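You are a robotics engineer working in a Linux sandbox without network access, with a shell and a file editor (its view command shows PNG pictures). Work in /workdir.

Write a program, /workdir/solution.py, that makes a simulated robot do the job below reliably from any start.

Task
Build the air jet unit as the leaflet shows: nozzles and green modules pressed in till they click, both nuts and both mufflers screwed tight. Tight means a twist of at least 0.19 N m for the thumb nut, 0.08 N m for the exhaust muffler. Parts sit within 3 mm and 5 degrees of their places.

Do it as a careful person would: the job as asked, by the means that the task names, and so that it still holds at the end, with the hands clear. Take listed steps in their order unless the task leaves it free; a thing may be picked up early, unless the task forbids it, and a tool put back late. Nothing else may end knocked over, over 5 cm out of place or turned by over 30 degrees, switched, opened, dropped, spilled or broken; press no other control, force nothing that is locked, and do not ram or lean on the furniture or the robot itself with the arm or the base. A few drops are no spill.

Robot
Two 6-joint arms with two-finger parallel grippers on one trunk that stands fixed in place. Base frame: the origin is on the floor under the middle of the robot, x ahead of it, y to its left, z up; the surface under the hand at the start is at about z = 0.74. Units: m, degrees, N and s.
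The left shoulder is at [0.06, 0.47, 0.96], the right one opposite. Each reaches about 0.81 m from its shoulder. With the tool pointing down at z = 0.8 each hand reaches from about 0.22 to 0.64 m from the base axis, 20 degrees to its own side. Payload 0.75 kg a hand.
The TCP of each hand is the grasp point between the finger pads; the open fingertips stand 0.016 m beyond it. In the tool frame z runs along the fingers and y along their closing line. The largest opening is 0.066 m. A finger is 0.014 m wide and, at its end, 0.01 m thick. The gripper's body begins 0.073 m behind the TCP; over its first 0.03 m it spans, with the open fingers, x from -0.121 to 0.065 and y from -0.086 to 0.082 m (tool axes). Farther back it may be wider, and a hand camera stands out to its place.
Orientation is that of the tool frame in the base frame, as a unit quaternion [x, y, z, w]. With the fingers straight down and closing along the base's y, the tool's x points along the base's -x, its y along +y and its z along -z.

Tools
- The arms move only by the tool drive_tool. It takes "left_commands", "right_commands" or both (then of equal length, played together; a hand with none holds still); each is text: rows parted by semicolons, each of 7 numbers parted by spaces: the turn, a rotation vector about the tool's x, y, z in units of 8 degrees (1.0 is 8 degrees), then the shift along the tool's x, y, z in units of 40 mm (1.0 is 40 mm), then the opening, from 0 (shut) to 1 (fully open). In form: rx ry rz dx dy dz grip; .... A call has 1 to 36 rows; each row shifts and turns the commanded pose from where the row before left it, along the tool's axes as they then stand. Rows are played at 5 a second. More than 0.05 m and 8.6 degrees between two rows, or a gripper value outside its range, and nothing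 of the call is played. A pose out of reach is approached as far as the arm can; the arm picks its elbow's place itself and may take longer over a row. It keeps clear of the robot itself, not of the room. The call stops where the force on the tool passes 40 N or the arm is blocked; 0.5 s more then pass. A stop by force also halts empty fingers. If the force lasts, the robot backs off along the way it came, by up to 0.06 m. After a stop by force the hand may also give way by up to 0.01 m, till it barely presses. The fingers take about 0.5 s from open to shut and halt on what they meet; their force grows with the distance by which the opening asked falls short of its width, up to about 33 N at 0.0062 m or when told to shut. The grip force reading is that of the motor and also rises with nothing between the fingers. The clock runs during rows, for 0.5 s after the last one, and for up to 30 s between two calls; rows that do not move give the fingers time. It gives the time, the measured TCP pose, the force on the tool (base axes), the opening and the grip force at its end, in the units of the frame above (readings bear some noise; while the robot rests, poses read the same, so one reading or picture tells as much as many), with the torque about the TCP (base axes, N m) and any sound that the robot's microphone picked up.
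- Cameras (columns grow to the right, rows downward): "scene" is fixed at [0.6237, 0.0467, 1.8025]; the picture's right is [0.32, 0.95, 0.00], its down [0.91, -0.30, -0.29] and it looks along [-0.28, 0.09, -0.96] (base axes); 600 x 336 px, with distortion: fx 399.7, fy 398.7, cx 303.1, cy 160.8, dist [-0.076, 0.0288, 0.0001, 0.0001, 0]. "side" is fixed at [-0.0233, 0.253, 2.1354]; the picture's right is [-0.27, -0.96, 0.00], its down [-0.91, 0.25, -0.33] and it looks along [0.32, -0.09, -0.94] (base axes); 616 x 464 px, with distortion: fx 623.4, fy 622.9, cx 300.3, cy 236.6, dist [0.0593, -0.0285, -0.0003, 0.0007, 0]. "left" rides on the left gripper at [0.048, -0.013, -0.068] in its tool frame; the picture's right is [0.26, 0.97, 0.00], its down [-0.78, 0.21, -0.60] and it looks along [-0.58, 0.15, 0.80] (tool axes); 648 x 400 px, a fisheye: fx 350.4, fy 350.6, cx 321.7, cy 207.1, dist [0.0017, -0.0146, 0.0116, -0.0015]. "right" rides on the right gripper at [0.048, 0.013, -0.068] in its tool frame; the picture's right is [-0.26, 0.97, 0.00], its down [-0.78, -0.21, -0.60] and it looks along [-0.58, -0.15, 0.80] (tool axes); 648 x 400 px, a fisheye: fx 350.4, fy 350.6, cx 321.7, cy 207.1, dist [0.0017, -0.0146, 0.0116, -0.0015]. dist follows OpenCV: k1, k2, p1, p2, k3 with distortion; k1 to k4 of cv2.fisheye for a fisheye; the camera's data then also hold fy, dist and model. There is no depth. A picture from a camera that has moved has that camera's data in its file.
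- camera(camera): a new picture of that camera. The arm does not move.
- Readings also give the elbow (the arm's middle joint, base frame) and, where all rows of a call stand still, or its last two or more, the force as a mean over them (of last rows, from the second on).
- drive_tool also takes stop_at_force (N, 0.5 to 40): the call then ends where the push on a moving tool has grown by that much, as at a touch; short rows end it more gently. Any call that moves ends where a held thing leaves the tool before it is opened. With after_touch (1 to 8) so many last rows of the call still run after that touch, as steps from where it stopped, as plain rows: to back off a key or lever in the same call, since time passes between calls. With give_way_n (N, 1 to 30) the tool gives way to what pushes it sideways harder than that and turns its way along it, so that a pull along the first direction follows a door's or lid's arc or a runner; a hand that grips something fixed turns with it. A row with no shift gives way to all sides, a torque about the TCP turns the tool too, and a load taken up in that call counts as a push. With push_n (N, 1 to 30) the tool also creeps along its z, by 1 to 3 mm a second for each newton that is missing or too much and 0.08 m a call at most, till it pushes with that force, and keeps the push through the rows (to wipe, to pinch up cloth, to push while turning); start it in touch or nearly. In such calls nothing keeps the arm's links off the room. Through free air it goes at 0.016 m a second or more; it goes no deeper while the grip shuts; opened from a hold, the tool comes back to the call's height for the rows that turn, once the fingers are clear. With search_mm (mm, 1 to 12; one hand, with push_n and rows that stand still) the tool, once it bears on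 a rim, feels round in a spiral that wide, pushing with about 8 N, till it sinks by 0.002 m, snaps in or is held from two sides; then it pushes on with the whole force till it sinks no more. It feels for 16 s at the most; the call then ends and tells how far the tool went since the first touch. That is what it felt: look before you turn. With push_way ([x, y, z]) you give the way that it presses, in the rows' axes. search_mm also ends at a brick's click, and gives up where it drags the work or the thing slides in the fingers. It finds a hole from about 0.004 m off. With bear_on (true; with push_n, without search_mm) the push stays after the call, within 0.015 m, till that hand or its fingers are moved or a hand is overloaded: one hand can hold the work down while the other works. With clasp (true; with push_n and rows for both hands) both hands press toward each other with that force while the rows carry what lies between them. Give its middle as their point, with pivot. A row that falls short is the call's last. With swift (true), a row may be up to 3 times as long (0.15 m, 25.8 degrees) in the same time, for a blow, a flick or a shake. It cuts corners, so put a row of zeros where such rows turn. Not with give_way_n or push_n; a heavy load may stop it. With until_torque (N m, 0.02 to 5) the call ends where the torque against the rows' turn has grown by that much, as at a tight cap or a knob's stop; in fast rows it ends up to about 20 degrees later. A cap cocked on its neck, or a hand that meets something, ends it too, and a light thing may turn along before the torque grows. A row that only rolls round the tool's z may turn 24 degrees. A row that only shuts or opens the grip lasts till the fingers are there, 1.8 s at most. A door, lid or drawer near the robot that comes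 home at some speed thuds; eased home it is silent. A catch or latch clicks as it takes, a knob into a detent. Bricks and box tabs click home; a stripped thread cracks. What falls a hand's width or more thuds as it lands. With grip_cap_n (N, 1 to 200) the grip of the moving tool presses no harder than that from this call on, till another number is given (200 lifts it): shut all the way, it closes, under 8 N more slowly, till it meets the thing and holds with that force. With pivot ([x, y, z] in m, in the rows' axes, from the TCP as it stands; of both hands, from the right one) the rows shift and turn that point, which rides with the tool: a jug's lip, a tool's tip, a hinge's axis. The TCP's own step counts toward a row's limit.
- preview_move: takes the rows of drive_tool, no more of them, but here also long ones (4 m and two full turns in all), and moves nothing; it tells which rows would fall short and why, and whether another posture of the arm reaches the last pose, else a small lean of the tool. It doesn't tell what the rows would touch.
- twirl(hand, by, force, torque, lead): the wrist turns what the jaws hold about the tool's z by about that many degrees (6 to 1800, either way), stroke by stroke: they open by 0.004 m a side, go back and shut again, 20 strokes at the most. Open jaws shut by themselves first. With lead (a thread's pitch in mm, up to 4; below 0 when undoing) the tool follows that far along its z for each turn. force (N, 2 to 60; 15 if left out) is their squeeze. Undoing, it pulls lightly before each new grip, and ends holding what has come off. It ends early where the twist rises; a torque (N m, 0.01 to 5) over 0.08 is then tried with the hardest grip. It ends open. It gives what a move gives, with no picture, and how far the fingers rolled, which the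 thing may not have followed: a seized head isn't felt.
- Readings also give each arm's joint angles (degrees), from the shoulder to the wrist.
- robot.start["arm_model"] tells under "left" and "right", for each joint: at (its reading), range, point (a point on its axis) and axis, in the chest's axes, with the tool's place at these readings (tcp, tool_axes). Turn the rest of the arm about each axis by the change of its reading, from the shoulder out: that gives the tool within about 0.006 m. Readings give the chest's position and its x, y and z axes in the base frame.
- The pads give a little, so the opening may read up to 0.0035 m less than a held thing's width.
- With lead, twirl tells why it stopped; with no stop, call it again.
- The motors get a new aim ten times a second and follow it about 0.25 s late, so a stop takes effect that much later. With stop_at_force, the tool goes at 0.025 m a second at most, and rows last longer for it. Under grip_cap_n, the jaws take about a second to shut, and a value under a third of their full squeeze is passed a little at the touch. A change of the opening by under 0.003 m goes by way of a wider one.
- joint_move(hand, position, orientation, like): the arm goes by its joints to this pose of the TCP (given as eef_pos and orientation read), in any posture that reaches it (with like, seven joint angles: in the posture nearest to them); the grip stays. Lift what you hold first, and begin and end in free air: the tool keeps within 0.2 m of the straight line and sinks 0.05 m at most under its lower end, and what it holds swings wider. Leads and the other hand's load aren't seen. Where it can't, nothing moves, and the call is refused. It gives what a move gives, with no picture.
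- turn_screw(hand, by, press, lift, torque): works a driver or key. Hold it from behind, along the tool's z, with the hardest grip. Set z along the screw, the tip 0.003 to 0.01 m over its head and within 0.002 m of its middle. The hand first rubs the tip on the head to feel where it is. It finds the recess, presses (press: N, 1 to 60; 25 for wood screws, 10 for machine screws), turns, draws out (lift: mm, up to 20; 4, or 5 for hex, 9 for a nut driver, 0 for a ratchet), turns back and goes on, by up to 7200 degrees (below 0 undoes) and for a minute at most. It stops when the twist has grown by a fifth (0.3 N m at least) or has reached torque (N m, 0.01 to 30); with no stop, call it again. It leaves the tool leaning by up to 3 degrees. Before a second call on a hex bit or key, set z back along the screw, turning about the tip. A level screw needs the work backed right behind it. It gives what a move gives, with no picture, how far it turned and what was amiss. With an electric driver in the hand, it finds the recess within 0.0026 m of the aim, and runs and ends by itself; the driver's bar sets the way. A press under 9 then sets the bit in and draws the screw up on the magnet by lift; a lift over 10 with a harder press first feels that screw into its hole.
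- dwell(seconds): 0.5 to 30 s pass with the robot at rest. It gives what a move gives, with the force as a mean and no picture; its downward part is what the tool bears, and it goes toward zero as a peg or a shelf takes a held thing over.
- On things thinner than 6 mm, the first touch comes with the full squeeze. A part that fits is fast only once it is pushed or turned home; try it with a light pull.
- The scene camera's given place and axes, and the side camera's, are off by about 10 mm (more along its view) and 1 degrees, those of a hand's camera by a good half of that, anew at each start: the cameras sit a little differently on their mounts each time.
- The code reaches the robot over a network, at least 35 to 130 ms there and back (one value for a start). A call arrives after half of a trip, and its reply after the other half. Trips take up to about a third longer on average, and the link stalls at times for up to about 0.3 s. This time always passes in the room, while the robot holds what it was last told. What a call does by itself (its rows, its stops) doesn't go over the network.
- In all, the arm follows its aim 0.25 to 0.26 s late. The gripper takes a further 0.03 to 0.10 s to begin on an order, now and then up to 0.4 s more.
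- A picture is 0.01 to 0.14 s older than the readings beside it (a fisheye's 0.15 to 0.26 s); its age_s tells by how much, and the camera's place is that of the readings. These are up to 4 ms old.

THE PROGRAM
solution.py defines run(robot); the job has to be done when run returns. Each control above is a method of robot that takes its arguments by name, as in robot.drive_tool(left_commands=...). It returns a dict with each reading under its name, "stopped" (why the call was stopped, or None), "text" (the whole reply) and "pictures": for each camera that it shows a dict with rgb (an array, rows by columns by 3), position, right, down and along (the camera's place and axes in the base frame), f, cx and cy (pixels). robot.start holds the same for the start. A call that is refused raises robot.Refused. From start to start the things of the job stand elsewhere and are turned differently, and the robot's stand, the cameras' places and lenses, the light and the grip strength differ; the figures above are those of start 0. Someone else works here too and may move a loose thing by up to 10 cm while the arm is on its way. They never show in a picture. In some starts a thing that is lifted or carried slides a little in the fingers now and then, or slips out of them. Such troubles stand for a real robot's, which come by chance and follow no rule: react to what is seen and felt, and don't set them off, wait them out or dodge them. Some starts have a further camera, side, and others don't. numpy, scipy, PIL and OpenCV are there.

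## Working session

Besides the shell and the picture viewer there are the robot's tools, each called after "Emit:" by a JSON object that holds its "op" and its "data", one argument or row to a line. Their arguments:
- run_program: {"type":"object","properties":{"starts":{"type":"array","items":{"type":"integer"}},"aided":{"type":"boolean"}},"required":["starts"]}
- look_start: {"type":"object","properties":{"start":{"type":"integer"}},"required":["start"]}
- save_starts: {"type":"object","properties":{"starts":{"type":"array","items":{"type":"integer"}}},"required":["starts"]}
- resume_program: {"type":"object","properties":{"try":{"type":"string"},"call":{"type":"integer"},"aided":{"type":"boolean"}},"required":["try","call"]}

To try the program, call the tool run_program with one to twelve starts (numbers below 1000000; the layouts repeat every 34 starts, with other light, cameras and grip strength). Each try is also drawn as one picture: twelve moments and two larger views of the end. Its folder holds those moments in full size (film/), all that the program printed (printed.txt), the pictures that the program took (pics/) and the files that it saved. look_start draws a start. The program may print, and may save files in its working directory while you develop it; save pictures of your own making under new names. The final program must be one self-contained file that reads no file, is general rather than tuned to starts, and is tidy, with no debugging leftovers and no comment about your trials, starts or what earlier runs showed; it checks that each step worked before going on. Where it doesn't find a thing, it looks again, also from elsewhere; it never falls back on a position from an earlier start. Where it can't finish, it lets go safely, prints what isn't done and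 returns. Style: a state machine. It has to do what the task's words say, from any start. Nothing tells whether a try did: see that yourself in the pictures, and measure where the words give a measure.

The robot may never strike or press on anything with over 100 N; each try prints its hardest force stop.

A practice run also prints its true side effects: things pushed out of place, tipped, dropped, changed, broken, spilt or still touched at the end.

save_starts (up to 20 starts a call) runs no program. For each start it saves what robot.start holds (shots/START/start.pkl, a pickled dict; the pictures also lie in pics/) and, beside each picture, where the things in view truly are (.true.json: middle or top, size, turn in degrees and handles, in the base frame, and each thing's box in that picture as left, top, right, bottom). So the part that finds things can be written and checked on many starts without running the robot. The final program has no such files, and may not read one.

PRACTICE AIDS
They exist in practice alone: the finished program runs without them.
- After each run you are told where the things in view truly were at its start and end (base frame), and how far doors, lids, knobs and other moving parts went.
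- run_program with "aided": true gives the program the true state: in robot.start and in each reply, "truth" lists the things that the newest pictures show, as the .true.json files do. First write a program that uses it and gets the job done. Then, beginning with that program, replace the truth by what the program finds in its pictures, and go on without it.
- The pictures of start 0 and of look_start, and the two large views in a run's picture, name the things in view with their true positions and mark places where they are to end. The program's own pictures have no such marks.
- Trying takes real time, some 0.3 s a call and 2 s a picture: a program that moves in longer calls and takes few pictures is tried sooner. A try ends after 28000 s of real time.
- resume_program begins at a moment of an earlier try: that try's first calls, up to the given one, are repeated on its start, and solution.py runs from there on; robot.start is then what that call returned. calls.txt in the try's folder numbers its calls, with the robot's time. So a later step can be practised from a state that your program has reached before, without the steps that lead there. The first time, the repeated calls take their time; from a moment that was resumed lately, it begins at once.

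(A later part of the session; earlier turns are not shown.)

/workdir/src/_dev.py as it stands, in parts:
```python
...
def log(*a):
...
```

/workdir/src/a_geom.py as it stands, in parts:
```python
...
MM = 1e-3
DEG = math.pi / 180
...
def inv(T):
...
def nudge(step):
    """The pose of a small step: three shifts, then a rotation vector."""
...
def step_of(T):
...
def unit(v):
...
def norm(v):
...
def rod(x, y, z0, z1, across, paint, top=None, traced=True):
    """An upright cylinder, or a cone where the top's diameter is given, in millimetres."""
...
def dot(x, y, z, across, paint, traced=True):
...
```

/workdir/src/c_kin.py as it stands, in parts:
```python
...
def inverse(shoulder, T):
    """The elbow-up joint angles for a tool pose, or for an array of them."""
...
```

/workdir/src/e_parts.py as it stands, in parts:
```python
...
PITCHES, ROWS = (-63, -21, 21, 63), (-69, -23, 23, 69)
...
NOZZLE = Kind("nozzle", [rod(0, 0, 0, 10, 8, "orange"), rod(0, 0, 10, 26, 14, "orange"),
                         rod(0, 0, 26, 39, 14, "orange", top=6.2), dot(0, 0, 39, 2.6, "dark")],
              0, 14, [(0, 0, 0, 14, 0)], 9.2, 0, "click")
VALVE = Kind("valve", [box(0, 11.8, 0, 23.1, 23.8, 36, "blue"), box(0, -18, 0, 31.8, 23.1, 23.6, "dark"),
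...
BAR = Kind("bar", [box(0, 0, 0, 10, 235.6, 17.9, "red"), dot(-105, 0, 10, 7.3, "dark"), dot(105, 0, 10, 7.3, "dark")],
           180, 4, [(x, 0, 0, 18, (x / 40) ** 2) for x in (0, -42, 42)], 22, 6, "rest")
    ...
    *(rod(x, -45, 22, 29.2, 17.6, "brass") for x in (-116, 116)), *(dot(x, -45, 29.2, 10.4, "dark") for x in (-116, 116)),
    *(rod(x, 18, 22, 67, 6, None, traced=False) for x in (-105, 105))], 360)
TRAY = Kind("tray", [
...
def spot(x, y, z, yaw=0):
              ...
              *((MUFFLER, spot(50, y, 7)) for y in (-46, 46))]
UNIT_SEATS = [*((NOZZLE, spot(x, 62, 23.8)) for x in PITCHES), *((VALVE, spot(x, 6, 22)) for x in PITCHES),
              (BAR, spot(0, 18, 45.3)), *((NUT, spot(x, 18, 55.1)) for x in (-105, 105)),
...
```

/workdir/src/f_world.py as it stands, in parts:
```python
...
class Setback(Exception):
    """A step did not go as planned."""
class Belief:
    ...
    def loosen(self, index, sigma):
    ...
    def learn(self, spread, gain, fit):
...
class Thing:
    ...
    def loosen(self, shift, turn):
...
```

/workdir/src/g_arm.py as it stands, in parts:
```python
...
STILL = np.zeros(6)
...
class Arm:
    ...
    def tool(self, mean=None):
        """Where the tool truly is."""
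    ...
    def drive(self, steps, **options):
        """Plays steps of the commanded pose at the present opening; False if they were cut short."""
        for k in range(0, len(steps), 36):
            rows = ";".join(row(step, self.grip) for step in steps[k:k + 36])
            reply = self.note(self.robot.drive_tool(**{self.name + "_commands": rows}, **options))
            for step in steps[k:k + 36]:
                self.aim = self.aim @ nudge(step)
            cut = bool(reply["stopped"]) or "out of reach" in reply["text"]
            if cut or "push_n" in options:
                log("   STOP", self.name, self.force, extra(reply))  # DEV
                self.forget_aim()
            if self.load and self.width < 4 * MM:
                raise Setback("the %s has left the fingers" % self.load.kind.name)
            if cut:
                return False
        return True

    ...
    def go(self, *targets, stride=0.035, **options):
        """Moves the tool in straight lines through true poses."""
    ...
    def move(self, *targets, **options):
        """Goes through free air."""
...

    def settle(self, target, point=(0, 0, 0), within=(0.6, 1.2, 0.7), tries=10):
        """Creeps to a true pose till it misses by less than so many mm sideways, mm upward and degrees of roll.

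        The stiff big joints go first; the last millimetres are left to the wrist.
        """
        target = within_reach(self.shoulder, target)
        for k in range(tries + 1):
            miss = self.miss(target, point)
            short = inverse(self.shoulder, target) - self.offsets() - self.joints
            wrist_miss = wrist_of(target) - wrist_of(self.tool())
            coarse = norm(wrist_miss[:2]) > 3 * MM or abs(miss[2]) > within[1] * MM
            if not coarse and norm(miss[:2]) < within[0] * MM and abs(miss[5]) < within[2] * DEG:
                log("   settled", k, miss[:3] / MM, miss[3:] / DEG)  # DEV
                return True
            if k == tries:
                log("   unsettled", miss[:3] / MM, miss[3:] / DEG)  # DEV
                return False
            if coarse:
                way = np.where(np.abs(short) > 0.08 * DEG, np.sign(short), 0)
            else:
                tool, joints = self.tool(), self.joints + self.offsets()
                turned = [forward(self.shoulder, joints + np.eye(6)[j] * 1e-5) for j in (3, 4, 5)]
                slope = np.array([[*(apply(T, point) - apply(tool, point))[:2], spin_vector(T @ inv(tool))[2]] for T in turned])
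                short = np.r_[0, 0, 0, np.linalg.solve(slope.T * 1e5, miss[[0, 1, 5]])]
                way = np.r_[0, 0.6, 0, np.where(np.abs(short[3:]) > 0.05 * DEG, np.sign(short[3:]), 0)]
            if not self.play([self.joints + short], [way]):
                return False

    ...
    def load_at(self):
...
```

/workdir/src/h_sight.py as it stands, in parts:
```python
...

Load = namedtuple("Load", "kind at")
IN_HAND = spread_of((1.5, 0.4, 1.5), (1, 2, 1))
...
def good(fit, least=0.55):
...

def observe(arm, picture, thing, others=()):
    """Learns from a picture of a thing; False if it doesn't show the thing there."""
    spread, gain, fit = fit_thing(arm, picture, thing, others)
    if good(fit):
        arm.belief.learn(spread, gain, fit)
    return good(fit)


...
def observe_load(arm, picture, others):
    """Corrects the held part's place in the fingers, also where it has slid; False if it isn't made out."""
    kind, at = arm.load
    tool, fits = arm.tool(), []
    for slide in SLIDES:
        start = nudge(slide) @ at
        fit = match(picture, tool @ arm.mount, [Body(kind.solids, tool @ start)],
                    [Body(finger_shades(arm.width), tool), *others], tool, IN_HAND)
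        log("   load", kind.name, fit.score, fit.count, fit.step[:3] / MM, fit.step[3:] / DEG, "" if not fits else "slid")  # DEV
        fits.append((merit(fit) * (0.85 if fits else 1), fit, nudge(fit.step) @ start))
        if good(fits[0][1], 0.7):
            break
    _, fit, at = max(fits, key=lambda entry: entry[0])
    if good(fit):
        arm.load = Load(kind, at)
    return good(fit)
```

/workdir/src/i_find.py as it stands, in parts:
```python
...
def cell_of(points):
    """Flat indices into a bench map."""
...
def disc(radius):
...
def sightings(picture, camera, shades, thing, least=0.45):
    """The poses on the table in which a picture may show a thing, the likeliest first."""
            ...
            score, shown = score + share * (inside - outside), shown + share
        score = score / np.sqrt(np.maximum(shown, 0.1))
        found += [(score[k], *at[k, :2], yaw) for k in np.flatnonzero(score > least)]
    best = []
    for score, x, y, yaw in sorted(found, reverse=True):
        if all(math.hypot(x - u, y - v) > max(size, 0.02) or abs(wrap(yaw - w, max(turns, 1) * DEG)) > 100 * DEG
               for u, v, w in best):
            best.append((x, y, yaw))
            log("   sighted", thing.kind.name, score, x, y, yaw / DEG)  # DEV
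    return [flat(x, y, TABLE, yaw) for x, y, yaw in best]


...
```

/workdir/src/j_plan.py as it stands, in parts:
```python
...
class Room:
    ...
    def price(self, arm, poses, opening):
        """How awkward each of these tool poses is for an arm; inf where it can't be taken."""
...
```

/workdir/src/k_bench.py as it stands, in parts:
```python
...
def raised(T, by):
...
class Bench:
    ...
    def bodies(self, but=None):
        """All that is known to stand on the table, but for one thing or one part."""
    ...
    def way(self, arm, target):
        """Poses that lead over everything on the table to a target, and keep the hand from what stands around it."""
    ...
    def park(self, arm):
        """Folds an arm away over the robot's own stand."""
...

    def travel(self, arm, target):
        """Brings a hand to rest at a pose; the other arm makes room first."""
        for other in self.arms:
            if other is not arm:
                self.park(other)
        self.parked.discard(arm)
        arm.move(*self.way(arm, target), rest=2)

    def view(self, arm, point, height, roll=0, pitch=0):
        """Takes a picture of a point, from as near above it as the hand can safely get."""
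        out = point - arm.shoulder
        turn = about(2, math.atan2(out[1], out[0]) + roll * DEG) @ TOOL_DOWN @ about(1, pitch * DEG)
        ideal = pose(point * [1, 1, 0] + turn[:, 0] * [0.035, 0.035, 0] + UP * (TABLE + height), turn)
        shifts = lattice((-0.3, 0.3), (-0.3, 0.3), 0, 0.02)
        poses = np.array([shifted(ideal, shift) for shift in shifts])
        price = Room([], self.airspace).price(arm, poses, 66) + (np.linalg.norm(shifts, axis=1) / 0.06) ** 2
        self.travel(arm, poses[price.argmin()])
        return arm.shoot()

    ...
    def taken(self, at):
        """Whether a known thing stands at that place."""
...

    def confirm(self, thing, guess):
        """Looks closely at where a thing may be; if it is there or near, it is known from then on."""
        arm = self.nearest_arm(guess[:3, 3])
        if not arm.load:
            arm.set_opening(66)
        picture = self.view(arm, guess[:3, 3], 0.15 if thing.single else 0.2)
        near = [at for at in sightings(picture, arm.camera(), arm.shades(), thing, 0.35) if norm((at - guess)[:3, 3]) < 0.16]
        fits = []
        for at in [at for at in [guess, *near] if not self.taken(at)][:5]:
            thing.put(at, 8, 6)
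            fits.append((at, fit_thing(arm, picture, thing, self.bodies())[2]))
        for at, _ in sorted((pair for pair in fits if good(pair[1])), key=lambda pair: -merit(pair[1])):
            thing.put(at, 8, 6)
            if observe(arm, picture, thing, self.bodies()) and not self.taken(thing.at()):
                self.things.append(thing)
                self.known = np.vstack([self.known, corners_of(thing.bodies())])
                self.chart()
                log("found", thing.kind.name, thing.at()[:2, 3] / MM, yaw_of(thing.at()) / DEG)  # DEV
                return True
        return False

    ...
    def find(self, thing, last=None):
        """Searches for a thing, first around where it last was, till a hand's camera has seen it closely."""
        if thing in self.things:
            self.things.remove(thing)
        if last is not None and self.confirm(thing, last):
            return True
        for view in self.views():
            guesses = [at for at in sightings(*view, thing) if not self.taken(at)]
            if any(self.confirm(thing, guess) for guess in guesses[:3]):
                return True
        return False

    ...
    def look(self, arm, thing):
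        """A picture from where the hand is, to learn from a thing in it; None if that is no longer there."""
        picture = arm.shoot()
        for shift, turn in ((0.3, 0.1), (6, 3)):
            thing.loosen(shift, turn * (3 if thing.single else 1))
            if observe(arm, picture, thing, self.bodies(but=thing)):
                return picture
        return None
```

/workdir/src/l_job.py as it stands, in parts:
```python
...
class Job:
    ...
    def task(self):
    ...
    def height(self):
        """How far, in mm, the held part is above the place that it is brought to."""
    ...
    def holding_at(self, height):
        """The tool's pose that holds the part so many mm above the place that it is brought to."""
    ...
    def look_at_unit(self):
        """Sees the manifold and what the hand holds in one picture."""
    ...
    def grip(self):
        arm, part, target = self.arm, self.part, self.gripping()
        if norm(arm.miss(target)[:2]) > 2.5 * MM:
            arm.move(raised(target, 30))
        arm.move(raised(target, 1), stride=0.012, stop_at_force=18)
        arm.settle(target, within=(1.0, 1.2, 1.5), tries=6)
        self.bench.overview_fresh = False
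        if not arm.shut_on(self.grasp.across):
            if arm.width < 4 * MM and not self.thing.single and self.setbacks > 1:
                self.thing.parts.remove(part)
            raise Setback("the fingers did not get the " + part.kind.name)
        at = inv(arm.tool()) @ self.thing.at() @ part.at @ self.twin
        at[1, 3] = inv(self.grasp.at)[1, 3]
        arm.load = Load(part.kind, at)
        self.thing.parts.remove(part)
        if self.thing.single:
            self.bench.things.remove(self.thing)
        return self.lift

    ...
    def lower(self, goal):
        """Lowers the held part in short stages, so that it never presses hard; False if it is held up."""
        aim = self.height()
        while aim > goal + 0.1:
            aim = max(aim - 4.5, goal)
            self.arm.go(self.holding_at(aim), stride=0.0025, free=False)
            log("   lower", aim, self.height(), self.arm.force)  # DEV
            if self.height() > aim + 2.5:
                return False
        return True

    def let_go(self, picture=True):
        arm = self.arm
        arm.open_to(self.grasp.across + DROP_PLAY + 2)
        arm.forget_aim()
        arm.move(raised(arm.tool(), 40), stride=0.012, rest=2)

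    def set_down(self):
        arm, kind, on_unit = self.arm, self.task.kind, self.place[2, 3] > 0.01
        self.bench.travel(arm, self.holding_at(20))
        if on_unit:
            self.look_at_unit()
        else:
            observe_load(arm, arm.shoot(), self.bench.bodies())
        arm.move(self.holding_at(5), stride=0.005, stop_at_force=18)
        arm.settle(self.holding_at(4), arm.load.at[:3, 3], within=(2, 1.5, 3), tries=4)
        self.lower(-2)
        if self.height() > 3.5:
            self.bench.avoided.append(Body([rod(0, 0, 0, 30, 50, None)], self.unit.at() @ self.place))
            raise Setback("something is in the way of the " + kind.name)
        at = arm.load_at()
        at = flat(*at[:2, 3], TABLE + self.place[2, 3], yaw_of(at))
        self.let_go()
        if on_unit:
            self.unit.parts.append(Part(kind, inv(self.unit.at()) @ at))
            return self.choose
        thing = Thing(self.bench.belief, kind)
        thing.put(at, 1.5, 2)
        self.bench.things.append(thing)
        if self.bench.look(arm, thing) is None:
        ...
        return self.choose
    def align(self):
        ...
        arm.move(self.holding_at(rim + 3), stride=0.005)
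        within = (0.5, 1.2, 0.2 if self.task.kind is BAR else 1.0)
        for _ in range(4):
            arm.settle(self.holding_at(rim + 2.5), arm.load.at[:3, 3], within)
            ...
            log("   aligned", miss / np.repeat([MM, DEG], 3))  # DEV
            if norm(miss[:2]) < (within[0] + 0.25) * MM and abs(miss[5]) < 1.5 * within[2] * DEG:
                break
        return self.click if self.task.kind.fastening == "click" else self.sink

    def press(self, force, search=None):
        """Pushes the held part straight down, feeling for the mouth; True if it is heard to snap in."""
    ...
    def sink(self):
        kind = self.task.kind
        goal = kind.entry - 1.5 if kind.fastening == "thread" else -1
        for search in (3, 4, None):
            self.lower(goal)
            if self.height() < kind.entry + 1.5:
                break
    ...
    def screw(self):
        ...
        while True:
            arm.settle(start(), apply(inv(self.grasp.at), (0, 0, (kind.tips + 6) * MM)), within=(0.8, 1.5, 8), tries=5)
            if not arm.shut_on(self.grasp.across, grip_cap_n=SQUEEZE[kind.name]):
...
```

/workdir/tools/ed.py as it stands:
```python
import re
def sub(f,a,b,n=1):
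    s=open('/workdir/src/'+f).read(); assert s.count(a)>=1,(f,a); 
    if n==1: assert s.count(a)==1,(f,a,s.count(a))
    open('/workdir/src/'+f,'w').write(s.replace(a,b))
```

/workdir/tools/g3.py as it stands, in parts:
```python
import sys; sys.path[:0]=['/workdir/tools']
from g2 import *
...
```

```bash
cd /workdir && cat > /tmp/e.py <<'EOF'
import sys; sys.path[:0]=['/workdir/tools']
from ed import sub
f='e_parts.py'
sub(f,'dot(0, 0, 39, 2.6, "dark")','dot(0, 0, 39, 3, "dark")');sub(f,'spot(x, 62, 23.8)','spot(x, 62, 24)');sub(f,'14, 0)], 9.2, 0, "click")','14, 0)], 9, 0, "click")')
sub(f,'''    *(rod(x, 18, 22, 67, 6, None''','''    *(dot(x, 18, 22.1, 8.8, "dark") for x in PITCHES), *(dot(x, 18, 22.2, 6.1, "grey") for x in PITCHES),
    *(rod(x, 18, 22, 67, 6, None''')
f='h_sight.py'
sub(f,'Load = namedtuple("Load", "kind at")','Load = namedtuple("Load", "kind at taken_at")')
sub(f,'''def observe(arm, picture, thing, others=()):''','''def observe(arm, picture, thing, others=(), least=0.55):''')
sub(f,'''    if good(fit):
        arm.belief.learn(spread, gain, fit)
    return good(fit)''','''    if good(fit, least):
        arm.belief.learn(spread, gain, fit)
    return good(fit, least)''')
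sub(f,'    kind, at = arm.load\n','    kind, _, taken_at = arm.load\n')
sub(f,'start = nudge(slide) @ at','start = nudge(slide) @ taken_at')
sub(f,'''        arm.load = Load(kind, at)
''','''        slid = step_of(at @ inv(taken_at))
        arm.load = Load(kind, at, at if norm(slid[:3]) > 3 * MM or norm(slid[3:]) > 4 * DEG else taken_at)
''')
f='i_find.py'
sub(f,'''            log("   sighted", thing.kind.name, score, x, y, yaw / DEG)  # DEV
''','''            if len(best) < 4: log("   sighted", thing.kind.name, score, x, y, yaw / DEG)  # DEV
''')
f='g_arm.py'
sub(f,'''            for step in steps[k:k + 36]:
                self.aim = self.aim @ nudge(step)
''','''            for step in steps[k:k + 36]:
                self.aim = self.aim @ nudge(step)
            log("      J", self.robot.n, self.name[0], len(steps), self.joints / DEG, (inverse(self.shoulder, self.aim) - self.joints) / DEG, self.width / MM)  # DEV
''')
sub(f,'within=(0.6, 1.2, 0.7), tries=10)','within=(0.8, 1.5, 0.7), tries=5)')
f='k_bench.py'
sub(f,'''    def travel(self, arm, target):
        """Brings a hand to rest at a pose; the other arm makes room first."""
        for other in self.arms:
            if other is not arm:
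                self.park(other)
        self.parked.discard(arm)
        arm.move(*self.way(arm, target), rest=2)
''','''    def travel(self, arm, target, roughly=False):
        """Brings a hand to rest at a pose, or roughly as near as it reaches; the other arm makes room first."""
        for other in self.arms:
            if other is not arm:
                self.park(other)
        self.parked.discard(arm)
        if not arm.go(*self.way(arm, target), rest=2):
            if arm.reply["stopped"] or not roughly:
                raise Setback("the %s hand was stopped on its way" % arm.name)
            arm.drive([STILL] * 2)
''')
sub(f,'self.travel(arm, poses[price.argmin()])','self.travel(arm, poses[price.argmin()], roughly=True)')
sub(f,'''            guesses = [at for at in sightings(*view, thing) if not self.taken(at)]''','''            guesses = [at for at in sightings(*view, thing) if self.on_table(at) and not self.taken(at)]''')
sub(f,'''    def confirm(self, thing, guess):''','''    def on_table(self, at):
        return cv2.dilate(self.table, disc(0.05)).ravel()[cell_of(at[:3, 3])] > 0

    def confirm(self, thing, guess):''')
sub(f,'''        for shift, turn in ((0.3, 0.1), (6, 3)):
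            thing.loosen(shift, turn * (3 if thing.single else 1))
            if observe(arm, picture, thing, self.bodies(but=thing)):
                return picture
        return None''','''        for shift, turn, least in ((0.3, 0.1, 0.5), (6, 3, 0.55)):
            thing.loosen(shift, turn * (3 if thing.single else 1))
            if observe(arm, picture, thing, self.bodies(but=thing), least):
                return picture
        return None''')
f='l_job.py'
sub(f,'arm.load = Load(part.kind, at)','arm.load = Load(part.kind, at, at)')
sub(f,'within=(1.0, 1.2, 1.5), tries=6)','within=(1.2, 1.3, 1.5))')
sub(f,'''        aim = self.height()
        while aim > goal + 0.1:
            aim = max(aim - 4.5, goal)
            self.arm.go(self.holding_at(aim), stride=0.0025, free=False)
''','''        aim = self.height()
        while aim > goal + 0.1:
            aim = max(aim - 4.5, goal)
            self.arm.go(raised(self.arm.tool(), aim - self.height()), stride=0.0025, free=False)
''')
sub(f,'def let_go(self, picture=True):','def let_go(self):')
sub(f,'''        within = (0.5, 1.2, 0.2 if self.task.kind is BAR else 1.0)
        for _ in range(4):''','''        within = (0.6 if self.task.kind.fastening == "rest" else 0.9, 1.8, 0.2 if self.task.kind is BAR else 1.0)
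        for _ in range(3):''')
sub(f,'< (within[0] + 0.25) * MM and','< (within[0] + 0.4) * MM and')
sub(f,'''        return self.click if self.task.kind.fastening == "click" else self.sink
''','''        return {"click": self.click, "rest": self.sink, "thread": self.start_thread}[self.task.kind.fastening]
''')
sub(f,'''        goal = kind.entry - 1.5 if kind.fastening == "thread" else -1
        for search in (3, 4, None):
            self.lower(goal)
''','''        for search in (3, 4, None):
            self.lower(-1)
''')
sub(f,'''        self.look_at_unit()
        off = step_of(inv(self.unit.at() @ self.place) @ self.arm.load_at())
        log("   sunk", off / np.repeat([MM, DEG], 3))  # DEV
        if norm(off[:2]) > 2.5 * MM or self.height() > kind.entry + 2.5:
            raise Setback("the %s is beside its seat" % kind.name)
        return self.start_thread if kind.fastening == "thread" else self.release

    def start_thread(self):
        """Gives the part a first turn before it is let go."""
        arm, at = self.arm, self.unit.at() @ self.place
        room = self.bench.room()
''','''        self.check_entry()
        return self.release

    def check_entry(self):
        kind = self.task.kind
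        self.look_at_unit()
        off = step_of(inv(self.unit.at() @ self.place) @ self.arm.load_at())
        log("   sunk", off / np.repeat([MM, DEG], 3))  # DEV
        if norm(off[:2]) > 2.5 * MM or self.height() > kind.entry + 2.5:
            raise Setback("the %s is beside its seat" % kind.name)

    def start_thread(self):
        """Feels the part into its mouth and gives it a first turn, before it is let go."""
        self.press(7, 4)
        if "it sank" not in self.arm.reply["text"]:
            raise Setback("the %s did not find its thread" % self.task.kind.name)
        self.check_entry()
        arm, at, room = self.arm, self.unit.at() @ self.place, self.bench.room()
''')
sub(f,'within=(0.8, 1.5, 8), tries=5)','within=(1.0, 1.5, 8), tries=4)')
EOF
python3 /tmp/e.py && python3 build.py && python3 -c "import solution"
```

```text
1899 lines
```

Emit:
{"op": "run_program", "data": {
  "starts": [1,4,6,8]
}}

```text
start 1: the program crashed; ended at 414 s after 218 calls; force stops 0; side effects: none; picture: runs/015_start1/film.png
truly, at the start (base frame, m): valve manifold middle [0.378, 0.212, 0.773], turned -100.0 degrees; solenoid valve middle [0.337, 0.42, 0.756], turned -152.0 degrees; solenoid valve middle [0.411, 0.419, 0.756], turned 96.0 degrees; solenoid valve middle [0.434, 0.526, 0.756], turned -43.0 degrees; solenoid valve middle [0.513, 0.453, 0.756], turned -161.0 degrees; clamp bar middle [0.543, 0.275, 0.745], turned 96.0 degrees; driver module middle [0.457, -0.038, 0.764], turned -97.0 degrees; air nozzle middle [0.512, -0.044, 0.763], turned 173.0 degrees; driver module middle [0.452, -0.083, 0.764], turned -97.0 degrees; air nozzle middle [0.506, -0.09, 0.763], turned 173.0 degrees; driver module middle [0.446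, -0.129, 0.764], turned -97.0 degrees; air nozzle middle [0.501, -0.135, 0.763], turned 173.0 degrees; driver module middle [0.441, -0.175, 0.764], turned -97.0 degrees; air nozzle middle [0.495, -0.181, 0.763], turned 173.0 degrees; thumb nut middle [0.576, 0.051, 0.748], turned 90.0 degrees; exhaust muffler middle [0.559, -0.073, 0.765], turned 173.0 degrees
truly, at the end (base frame, m): valve manifold middle [0.378, 0.212, 0.773], turned -100.0 degrees; solenoid valve middle [0.337, 0.42, 0.756], turned -152.0 degrees; solenoid valve middle [0.411, 0.419, 0.756], turned 96.0 degrees; solenoid valve middle [0.434, 0.526, 0.756], turned -43.0 degrees; solenoid valve middle [0.513, 0.453, 0.756], turned -161.0 degrees; clamp bar middle [0.543, 0.275, 0.745], turned 96.0 degrees; driver module middle [0.458, -0.037, 0.764], turned -97.0 degrees; air nozzle middle [0.447, 0.264, 0.783], turned -130.0 degrees; driver module middle [0.452, -0.083, 0.764], turned -97.0 degrees; air nozzle middle [0.44, 0.223, 0.782], turned 123.0 degrees; driver module middle [0.447, -0.129, 0.764], turned -97.0 degrees; air nozzle middle [0.502, 0.241, 0.747], turned -108.0 degrees; driver module middle [0.441, -0.174, 0.764], turned -97.0 degrees; air nozzle middle [0.433, 0.181, 0.783], turned -158.0 degrees; thumb nut middle [0.576, 0.051, 0.748], turned 90.0 degrees; exhaust muffler middle [0.559, -0.073, 0.765], turned 173.0 degrees
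SETBACK call 172 release the nozzle is not in its seat
Traceback (most recent call last):
  File "solution.py", line 1896, in run
    job.run()  # DEV
    ~~~~~~~^^
  File "solution.py", line 1476, in run
    state = state()
  File "solution.py", line 1549, in search
    if not (self.bench.find(thing, thing.at()) if thing else self.bench.find(Thing(self.bench.belief, self.task.kind))):
                                                             ~~~~~~~~~~~~~~~^^^^^^^^^^^^^^^^^^^^^^^^^^^^^^^^^^^^^^^^^^
  File "solution.py", line 1399, in find
    guesses = [at for at in sightings(*view, thing) if self.on_table(at) and not self.taken(at)]
                            ~~~~~~~~~^^^^^^^^^^^^^^
  File "solution.py", line 1000, in sightings
    (probes, z), turns = probes_of(thing.bodies(flat(z=TABLE))), thing.kind.turns
                         ~~~~~~~~~^^^^^^^^^^^^^^^^^^^^^^^^^^^^^
  File "solution.py", line 995, in probes_of
    return probes, float(np.concatenate(heights).mean())
                         ~~~~~~~~~~~~~~^^^^^^^^^
ValueError: need at least one array to concatenate

start 4: the program ran to its end; ended at 800 s after 463 calls; force stops 11, the hardest at 46 N; side effects: none; picture: runs/015_start4/film.png
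truly, at the start (base frame, m): valve manifold middle [0.367, 0.191, 0.773], turned -90.0 degrees; solenoid valve middle [0.475, 0.603, 0.756], turned -36.0 degrees; solenoid valve middle [0.252, 0.374, 0.756], turned 169.0 degrees; solenoid valve middle [0.496, 0.427, 0.756], turned 151.0 degrees; solenoid valve middle [0.393, 0.453, 0.756], turned -47.0 degrees; clamp bar middle [0.542, 0.26, 0.745], turned 87.0 degrees; driver module middle [0.418, 0.005, 0.764], turned -94.0 degrees; air nozzle middle [0.473, 0.001, 0.763], turned 176.0 degrees; driver module middle [0.415, -0.041, 0.764], turned -94.0 degrees; air nozzle middle [0.469, -0.045, 0.763], turned 176.0 degrees; driver module middle [0.411, -0.087, 0.764], turned -94.0 degrees; air nozzle middle [0.466, -0.091, 0.763], turned 176.0 degrees; driver module middle [0.408, -0.132, 0.764], turned -94.0 degrees; air nozzle middle [0.462, -0.137, 0.763], turned 176.0 degrees; thumb nut middle [0.481, 0.277, 0.748], turned -116.0 degrees; exhaust muffler middle [0.521, -0.026, 0.765], turned 176.0 degrees
truly, at the end (base frame, m): valve manifold middle [0.316, 0.161, 0.773], turned -65.0 degrees; solenoid valve middle [0.329, 0.144, 0.777], turned -65.0 degrees; solenoid valve middle [0.293, 0.22, 0.777], turned -66.0 degrees; solenoid valve middle [0.346, 0.106, 0.777], turned -66.0 degrees; solenoid valve middle [0.31, 0.182, 0.777], turned -66.0 degrees; clamp bar middle [0.33, 0.168, 0.79], turned 115.0 degrees; driver module middle [0.419, 0.005, 0.764], turned -95.0 degrees; air nozzle middle [0.343, 0.243, 0.783], turned -140.0 degrees; driver module middle [0.415, -0.041, 0.764], turned -95.0 degrees; air nozzle middle [0.361, 0.205, 0.782], turned 174.0 degrees; driver module middle [0.412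, -0.086, 0.764], turned -95.0 degrees; air nozzle middle [0.379, 0.167, 0.782], turned 130.0 degrees; driver module middle [0.408, -0.132, 0.764], turned -95.0 degrees; air nozzle middle [0.397, 0.129, 0.783], turned -125.0 degrees; thumb nut middle [0.286, 0.263, 0.809], turned -82.0 degrees; exhaust muffler middle [0.522, -0.027, 0.765], turned 175.0 degrees
SETBACK call 28 survey the tray was not found
SETBACK call 350 start_thread the nut did not find its thread
SETBACK call 353 align the manifold is not where it was
SETBACK call 357 search the nut has left the fingers
SETBACK call 369 align the manifold is not where it was
SETBACK call 374 align the manifold is not where it was
SETBACK call 397 start_thread the nut did not find its thread
SETBACK call 421 start_thread the nut did not find its thread
SETBACK call 438 start_thread the nut did not find its thread
SETBACK call 459 start_thread the nut did not find its thread
Stopped, since the nut did not find its thread. Not done: fit nut, fit nut, run down nut, tighten nut, tighten nut, tighten nut, fit module, fit module, fit module, fit module, fit muffler, fit muffler, tighten muffler, tighten muffler.
END calls 463 t 799.5 pics 124 left 14

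start 6: the program ran to its end; ended at 1571 s after 842 calls; force stops 0; side effects: none; picture: runs/015_start6/film.png
truly, at the start (base frame, m): valve manifold middle [0.354, 0.148, 0.773], turned 90.0 degrees; solenoid valve middle [0.551, 0.304, 0.756], turned 47.0 degrees; solenoid valve middle [0.368, 0.494, 0.756], turned 156.0 degrees; solenoid valve middle [0.385, 0.386, 0.756], turned -137.0 degrees; solenoid valve middle [0.467, 0.423, 0.756], turned 27.0 degrees; clamp bar middle [0.521, 0.142, 0.745], turned 123.0 degrees; driver module middle [0.282, -0.118, 0.764], turned -64.0 degrees; air nozzle middle [0.331, -0.094, 0.763], turned -154.0 degrees; driver module middle [0.302, -0.159, 0.764], turned -64.0 degrees; air nozzle middle [0.351, -0.135, 0.763], turned -154.0 degrees; driver module middle [0.322, -0.201, 0.764], turned -64.0 degrees; air nozzle middle [0.371, -0.177, 0.763], turned -154.0 degrees; driver module middle [0.342, -0.242, 0.764], turned -64.0 degrees; air nozzle middle [0.392, -0.218, 0.763], turned -154.0 degrees; thumb nut middle [0.561, -0.159, 0.748], turned -136.0 degrees; exhaust muffler middle [0.386, -0.093, 0.765], turned -154.0 degrees
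truly, at the end (base frame, m): valve manifold middle [0.333, 0.15, 0.773], turned 92.0 degrees; solenoid valve middle [0.327, 0.213, 0.777], turned 92.0 degrees; solenoid valve middle [0.332, 0.087, 0.777], turned 92.0 degrees; solenoid valve middle [0.33, 0.129, 0.777], turned 91.0 degrees; solenoid valve middle [0.328, 0.171, 0.777], turned 92.0 degrees; clamp bar middle [0.317, 0.149, 0.79], turned 92.0 degrees; driver module middle [0.391, 0.09, 0.78], turned 92.0 degrees; air nozzle middle [0.276, 0.085, 0.783], turned -148.0 degrees; driver module middle [0.389, 0.132, 0.78], turned -87.0 degrees; air nozzle middle [0.274, 0.127, 0.782], turned -163.0 degrees; driver module middle [0.387, 0.173, 0.78], turned -87.0 degrees; air nozzle middle [0.272, 0.169, 0.783], turned -162.0 degrees; driver module middle [0.386, 0.215, 0.78], turned 92.0 degrees; air nozzle middle [0.27, 0.211, 0.782], turned -72.0 degrees; thumb nut middle [0.312, 0.254, 0.803], turned -47.0 degrees; exhaust muffler middle [0.385, 0.036, 0.783], turned 140.0 degrees
SETBACK call 367 start_thread the nut did not find its thread
SETBACK call 420 start_thread the nut did not find its thread
SETBACK call 724 start_thread the muffler did not find its thread
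SETBACK call 793 start_thread the muffler did not find its thread
SETBACK call 795 align the muffler has left the fingers
SETBACK call 804 search the left hand was stopped on its way
SETBACK call 810 search the left hand was stopped on its way
SETBACK call 816 search the left hand was stopped on its way
SETBACK call 822 search the left hand was stopped on its way
SETBACK call 828 search the left hand was stopped on its way
SETBACK call 834 search the left hand was stopped on its way
SETBACK call 840 search the left hand was stopped on its way
Stopped, since the left hand was stopped on its way. Not done: fit muffler, tighten muffler, tighten muffler.
SETBACK call 842 give_up the left hand was stopped on its way
END calls 842 t 1571.4 pics 192 left 3

start 8: the program ran to its end; ended at 1350 s after 680 calls; force stops 0; side effects: none; picture: runs/015_start8/film.png
truly, at the start (base frame, m): valve manifold middle [0.394, 0.203, 0.773], turned 92.0 degrees; solenoid valve middle [0.627, 0.429, 0.756], turned 76.0 degrees; solenoid valve middle [0.336, 0.461, 0.756], turned -41.0 degrees; solenoid valve middle [0.566, 0.169, 0.756], turned 23.0 degrees; solenoid valve middle [0.43, 0.413, 0.756], turned -41.0 degrees; clamp bar middle [0.506, 0.31, 0.745], turned -90.0 degrees; driver module middle [0.338, 0.017, 0.764], turned -89.0 degrees; air nozzle middle [0.393, 0.019, 0.763], turned -179.0 degrees; driver module middle [0.339, -0.029, 0.764], turned -89.0 degrees; air nozzle middle [0.394, -0.027, 0.763], turned -179.0 degrees; driver module middle [0.34, -0.075, 0.764], turned -89.0 degrees; air nozzle middle [0.395, -0.073, 0.763], turned -179.0 degrees; driver module middle [0.341, -0.12, 0.764], turned -89.0 degrees; air nozzle middle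 [0.396, -0.119, 0.763], turned -179.0 degrees; thumb nut middle [0.605, 0.008, 0.748], turned -58.0 degrees; exhaust muffler middle [0.443, -0.003, 0.765], turned -179.0 degrees
truly, at the end (base frame, m): valve manifold middle [0.392, 0.213, 0.773], turned 92.0 degrees; solenoid valve middle [0.387, 0.233, 0.777], turned 91.0 degrees; solenoid valve middle [0.389, 0.15, 0.777], turned 91.0 degrees; solenoid valve middle [0.386, 0.276, 0.777], turned 93.0 degrees; solenoid valve middle [0.389, 0.192, 0.777], turned 91.0 degrees; clamp bar middle [0.376, 0.213, 0.79], turned -89.0 degrees; driver module middle [0.339, 0.016, 0.764], turned -89.0 degrees; air nozzle middle [0.333, 0.148, 0.783], turned -133.0 degrees; driver module middle [0.339, -0.03, 0.764], turned -89.0 degrees; air nozzle middle [0.332, 0.19, 0.782], turned -148.0 degrees; driver module middle [0.34, -0.076, 0.764], turned -89.0 degrees; air nozzle middle [0.331, 0.232, 0.783], turned 152.0 degrees; driver module middle [0.341, -0.122, 0.764], turned -89.0 degrees; air nozzle middle [0.33, 0.274, 0.783], turned 166.0 degrees; thumb nut middle [0.378, 0.107, 0.808], turned 175.0 degrees; exhaust muffler middle [0.444, -0.006, 0.765], turned -179.0 degrees
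SETBACK call 328 start_thread the nut did not find its thread
SETBACK call 331 align the manifold is not where it was
SETBACK call 333 search the nut has left the fingers
SETBACK call 390 search the nut was not found
SETBACK call 446 search the nut was not found
SETBACK call 502 search the nut was not found
SETBACK call 562 search the nut was not found
SETBACK call 622 search the nut was not found
SETBACK call 678 search the nut was not found
Stopped, since the nut was not found. Not done: fit nut, run down nut, tighten nut, tighten nut, tighten nut, fit module, fit module, fit module, fit module, fit muffler, fit muffler, tighten muffler, tighten muffler.
END calls 680 t 1349.7 pics 238 left 13
```

```bash
cd /workdir && for s in 4 6 8; do echo == $s; grep -B3 -A3 "STATE start_thread" runs/015_start$s/log.txt | grep -v " J \|STATE\|^--\|obs \|load " | cut -c1-330 | head -40; done
```

```text
== 4
   aligned [ 0.08 -0.34 -0.98 -0.12 -0.07  0.15]
   STOP left [-2.2 -0.9  8. ] the left tool went since the first touch: [0.0002, -0.0001, -0.0008]
   pressed 7 4.76
   aligned [-1.84 -0.05 -5.04  0.1   0.46  0.23]
   STOP left [-1.3  1.9  0. ] the left tool went since the first touch: [0.0038, 0.0034, 0.0012] | stops so far: 2, the hardest at 42 N
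   pressed 7 20.83
   aligned [-1.04  1.2  -7.    0.73 -0.12 -0.25]
   STOP left [-4.4 -2.  10. ] the left tool went since the first touch: [0.0045, 0.0076, -0.0003] | stops so far: 5, the hardest at 42 N
   pressed 7 21.08
   aligned [-4.49 -5.9  -6.98 -0.09  0.42 -0.95]
   STOP left [-0.5 -0.4  7.2] the left tool went since the first touch: [0.0019, -0.0061, -0.0002] | stops so far: 8, the hardest at 43 N
   pressed 7 21.27
   aligned [-2.23  0.66 -6.97  0.2   0.75  0.03]
   STOP left [-4.7  1.   8.6] the left tool went since the first touch: [0.01, 0.0014, -0.0005] | stops so far: 11, the hardest at 46 N
   pressed 7 20.93
== 6
   aligned [-0.05  0.3   2.38  0.02 -0.15  0.22]
   STOP left [ 1.4 -0.7  9.5] the left tool went since the first touch: [-0.0002, 0.0003, -0.001]
   pressed 7 4.78
   aligned [-0.86  0.29 -1.    0.13 -0.07 -0.19]
   STOP left [-1.1  1.5 -0.4] the left tool went since the first touch: [-0.0019, 0.002, -0.0062] | stopped in row 3 (left hand): it sank and bears again, or is held from two sides; the commanded pose is now the measured one
   pressed 7 5.3
   aligned [ 0.47  0.04  0.53  0.22  0.16 -0.1 ]
   STOP left [-0.3 -0.6  7.2] the left tool went since the first touch: [-0.0001, 0.0001, -0.001]
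   pressed 7 4.22
   aligned [-0.85 -0.25  0.96  0.32 -0.48 -0.21]
   STOP left [-0.7 -0.4  2.3] the left tool went since the first touch: [-0.0038, 0.0012, -0.0064] | stopped in row 3 (left hand): it sank and bears again, or is held from two sides; the commanded pose is now the measured one
   pressed 7 5.09
   aligned [ 0.58 -0.16 -0.55  0.49 -0.19 -0.07]
   STOP right [1.6 9.5 4.4] the right tool went since the first touch: [-0.0002, -0.0009, -0.0003]
   pressed 7 3.43
   aligned [ 0.44  0.11  0.64  0.38 -0.23 -0.09]
   STOP right [-2.3 -2.7 -0.2] the right tool went since the first touch: [-0.0012, -0.0022, -0.0037] | stopped in row 3 (right hand): it sank and bears again, or is held from two sides; the commanded pose is now the measured one
   pressed 7 3.24
   aligned [ 0.   -0.1   1.02 -0.32 -0.04  0.09]
   STOP left [-1.1  0.6 13.8] the left tool went since the first touch: [-0.0008, 0.0011, -0.0035]
   pressed 7 2.77
== 8
   aligned [ 0.23  1.09 -0.57  0.63 -0.22  0.03]
   STOP left [-1.1  0.4  2. ] the left tool went since the first touch: [-0.0016, 0.0025, -0.0061] | stopped in row 3 (left hand): it sank and bears again, or is held from two sides; the commanded pose is now the measured one
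   pressed 7 5.04
   aligned [ 0.52  0.9  -0.06 -0.01  0.06  0.1 ]
   STOP left [-2.8 -1.8  8.5] the left tool went since the first touch: [0.0, 0.0001, -0.001]
   pressed 7 4.72
```

```bash
cd /workdir && grep -v " J " runs/015_start1/log.txt | sed -n '/^STATE choose/,$p' | cut -c1-200 | awk '/STATE click call 16[0-9]/{f=NR} {a[NR]=$0} END{for(i=f-45;i<f+22;i++)print a[i]}'
```

```text
STATE choose call 126 t 248.3 fit nozzle
   pick 1.01 right tilt 0.0 across 14 [ 504.19 -134.4   774.  ]
STATE approach call 126 t 248.3 fit nozzle
   pic 40 call 129 right
   obs tray 0.9 370 [ 1.27 -0.27 -0.17] [-0.02 -0.1  -0.12]
   part nozzle 1.0 69 [ 0.   -0.02 -0.02] [-0.02  0.03  0.19]
STATE grip call 129 t 257.8 fit nozzle
   unsettled [-1.23 -0.94 -3.89] [-0.33  0.32  0.18]
   shut 12.8 32.7 [ 1.2  1.  -0.5]
STATE lift call 136 t 265.0 fit nozzle
   pic 41 call 138 right
   load nozzle 0.88 49 [-1.13 -0.18 -0.75] [ 0.36 -0.96 -0.02] 
STATE carry call 138 t 267.1 fit nozzle
   slid [-0.21 -0.39 -3.55 -0.01 -0.5   0.03]
   drop 1.0 [320.   0. 740.] False
STATE set_down call 138 t 267.1 fit nozzle
   pic 42 call 140 right
   load nozzle 0.87 48 [-1.19 -0.16 -0.69] [ 0.4  -0.95 -0.01] 
   settled 3 [ 0.62 -0.1   0.62] [-0.06 -0.06 -0.03]
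   lower -1.12 -1.32 [-2.2 -2.7  3.2]
   lower -2 -1.33 [-2.5 -4.5  5.5]
   pic 43 call 149 right
   obs nozzle 0.93 70 [-0.64 -1.69 -0.71] [-0.13  0.06  0.1 ]
STATE choose call 149 t 282.4 fit nozzle
   pick 0.0 left tilt 0.0 across 14 [319.94  -1.23 770.  ]
STATE approach call 149 t 282.4 fit nozzle
   pic 44 call 152 left
   obs nozzle 1.0 65 [-0.27 -0.29  0.78] [-0.06 -0.01 -0.17]
STATE grip call 152 t 291.0 fit nozzle
   settled 0 [-0.65  0.69 -0.4 ] [-0.31 -0.27 -0.19]
   shut 13.1 33.0 [ 0.8 -2.   4.9]
STATE lift call 154 t 294.5 fit nozzle
   pic 45 call 156 left
   load nozzle 0.89 48 [-0.69  0.29 -0.54] [-0.12 -0.66  0.01] 
STATE carry call 156 t 296.7 fit nozzle
   drop 0.0 [437.49 181.73 764.  ] True
STATE align call 156 t 296.7 fit nozzle
   pic 46 call 158 left
   obs manifold 0.95 336 [ 0.2  -0.1   0.56] [0.04 0.12 0.04]
   load nozzle 0.91 49 [-0.38  0.21 -0.82] [-0.01 -0.16  0.01] 
   settled 1 [-0.32 -0.45  1.59] [-0.19  0.01 -0.16]
   pic 47 call 162 left
   obs manifold 0.94 289 [ 0.02 -0.2   0.05] [ 0.04  0.18 -0.06]
   load nozzle 0.89 48 [-0.43  0.22 -0.8 ] [-0.08 -0.27  0.02] 
   aligned [-1.01  0.43  1.12  0.    0.25 -0.13]
STATE click call 162 t 303.5 fit nozzle
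   STOP left [-1.8  0.6  3. ] the left tool went since the first touch: [0.0069, 0.0009, -0.0104] | stopped in row 3 (left hand): it sank and bears again, or is held from two sides; the commanded pose
   pressed 20 -1.42
   pic 48 call 164 left
   obs manifold 0.95 221 [-0.02 -0.01  0.02] [ 0.06  0.02 -0.04]
   load nozzle 0.89 50 [-0.79  0.34 -1.29] [0.03 1.25 0.01] 
   STOP left [-1.1  0.5  9.9] the left tool went since the first touch: [-0.0001, -0.0004, 0.0002]
   pressed 28 -0.55
   pic 49 call 166 left
   obs manifold 0.96 216 [ 0.29 -0.04  0.27] [ 0.05 -0.04 -0.09]
   load nozzle 0.91 53 [-0.81  0.26 -1.22] [-0.06  1.54  0.  ] 
STATE release call 166 t 332.8 fit nozzle
   pic 50 call 169 left
   obs manifold 0.96 270 [-0.09  0.05  0.28] [-0.04  0.1   0.06]
   part nozzle 0.02 1 [-0.04  0.05 -0.  ] [-0.04 -0.03  0.  ]
   part nozzle 0.0 0 [0.   0.02 0.  ] [-0.01  0.   -0.  ]
   part nozzle 0.0 0 [0. 0. 0.] [-0.  0.  0.]
   pic 51 call 171 left
   pic 52 call 172 left
   obs manifold 0.99 355 [-1.23  0.02  0.36] [-0.01  0.07  0.18]
   part nozzle 0.0 0 [0.01 0.   0.  ] [-0.    0.01  0.  ]
   part nozzle 0.0 0 [-0.01 -0.    0.  ] [ 0.   -0.01 -0.  ]
```

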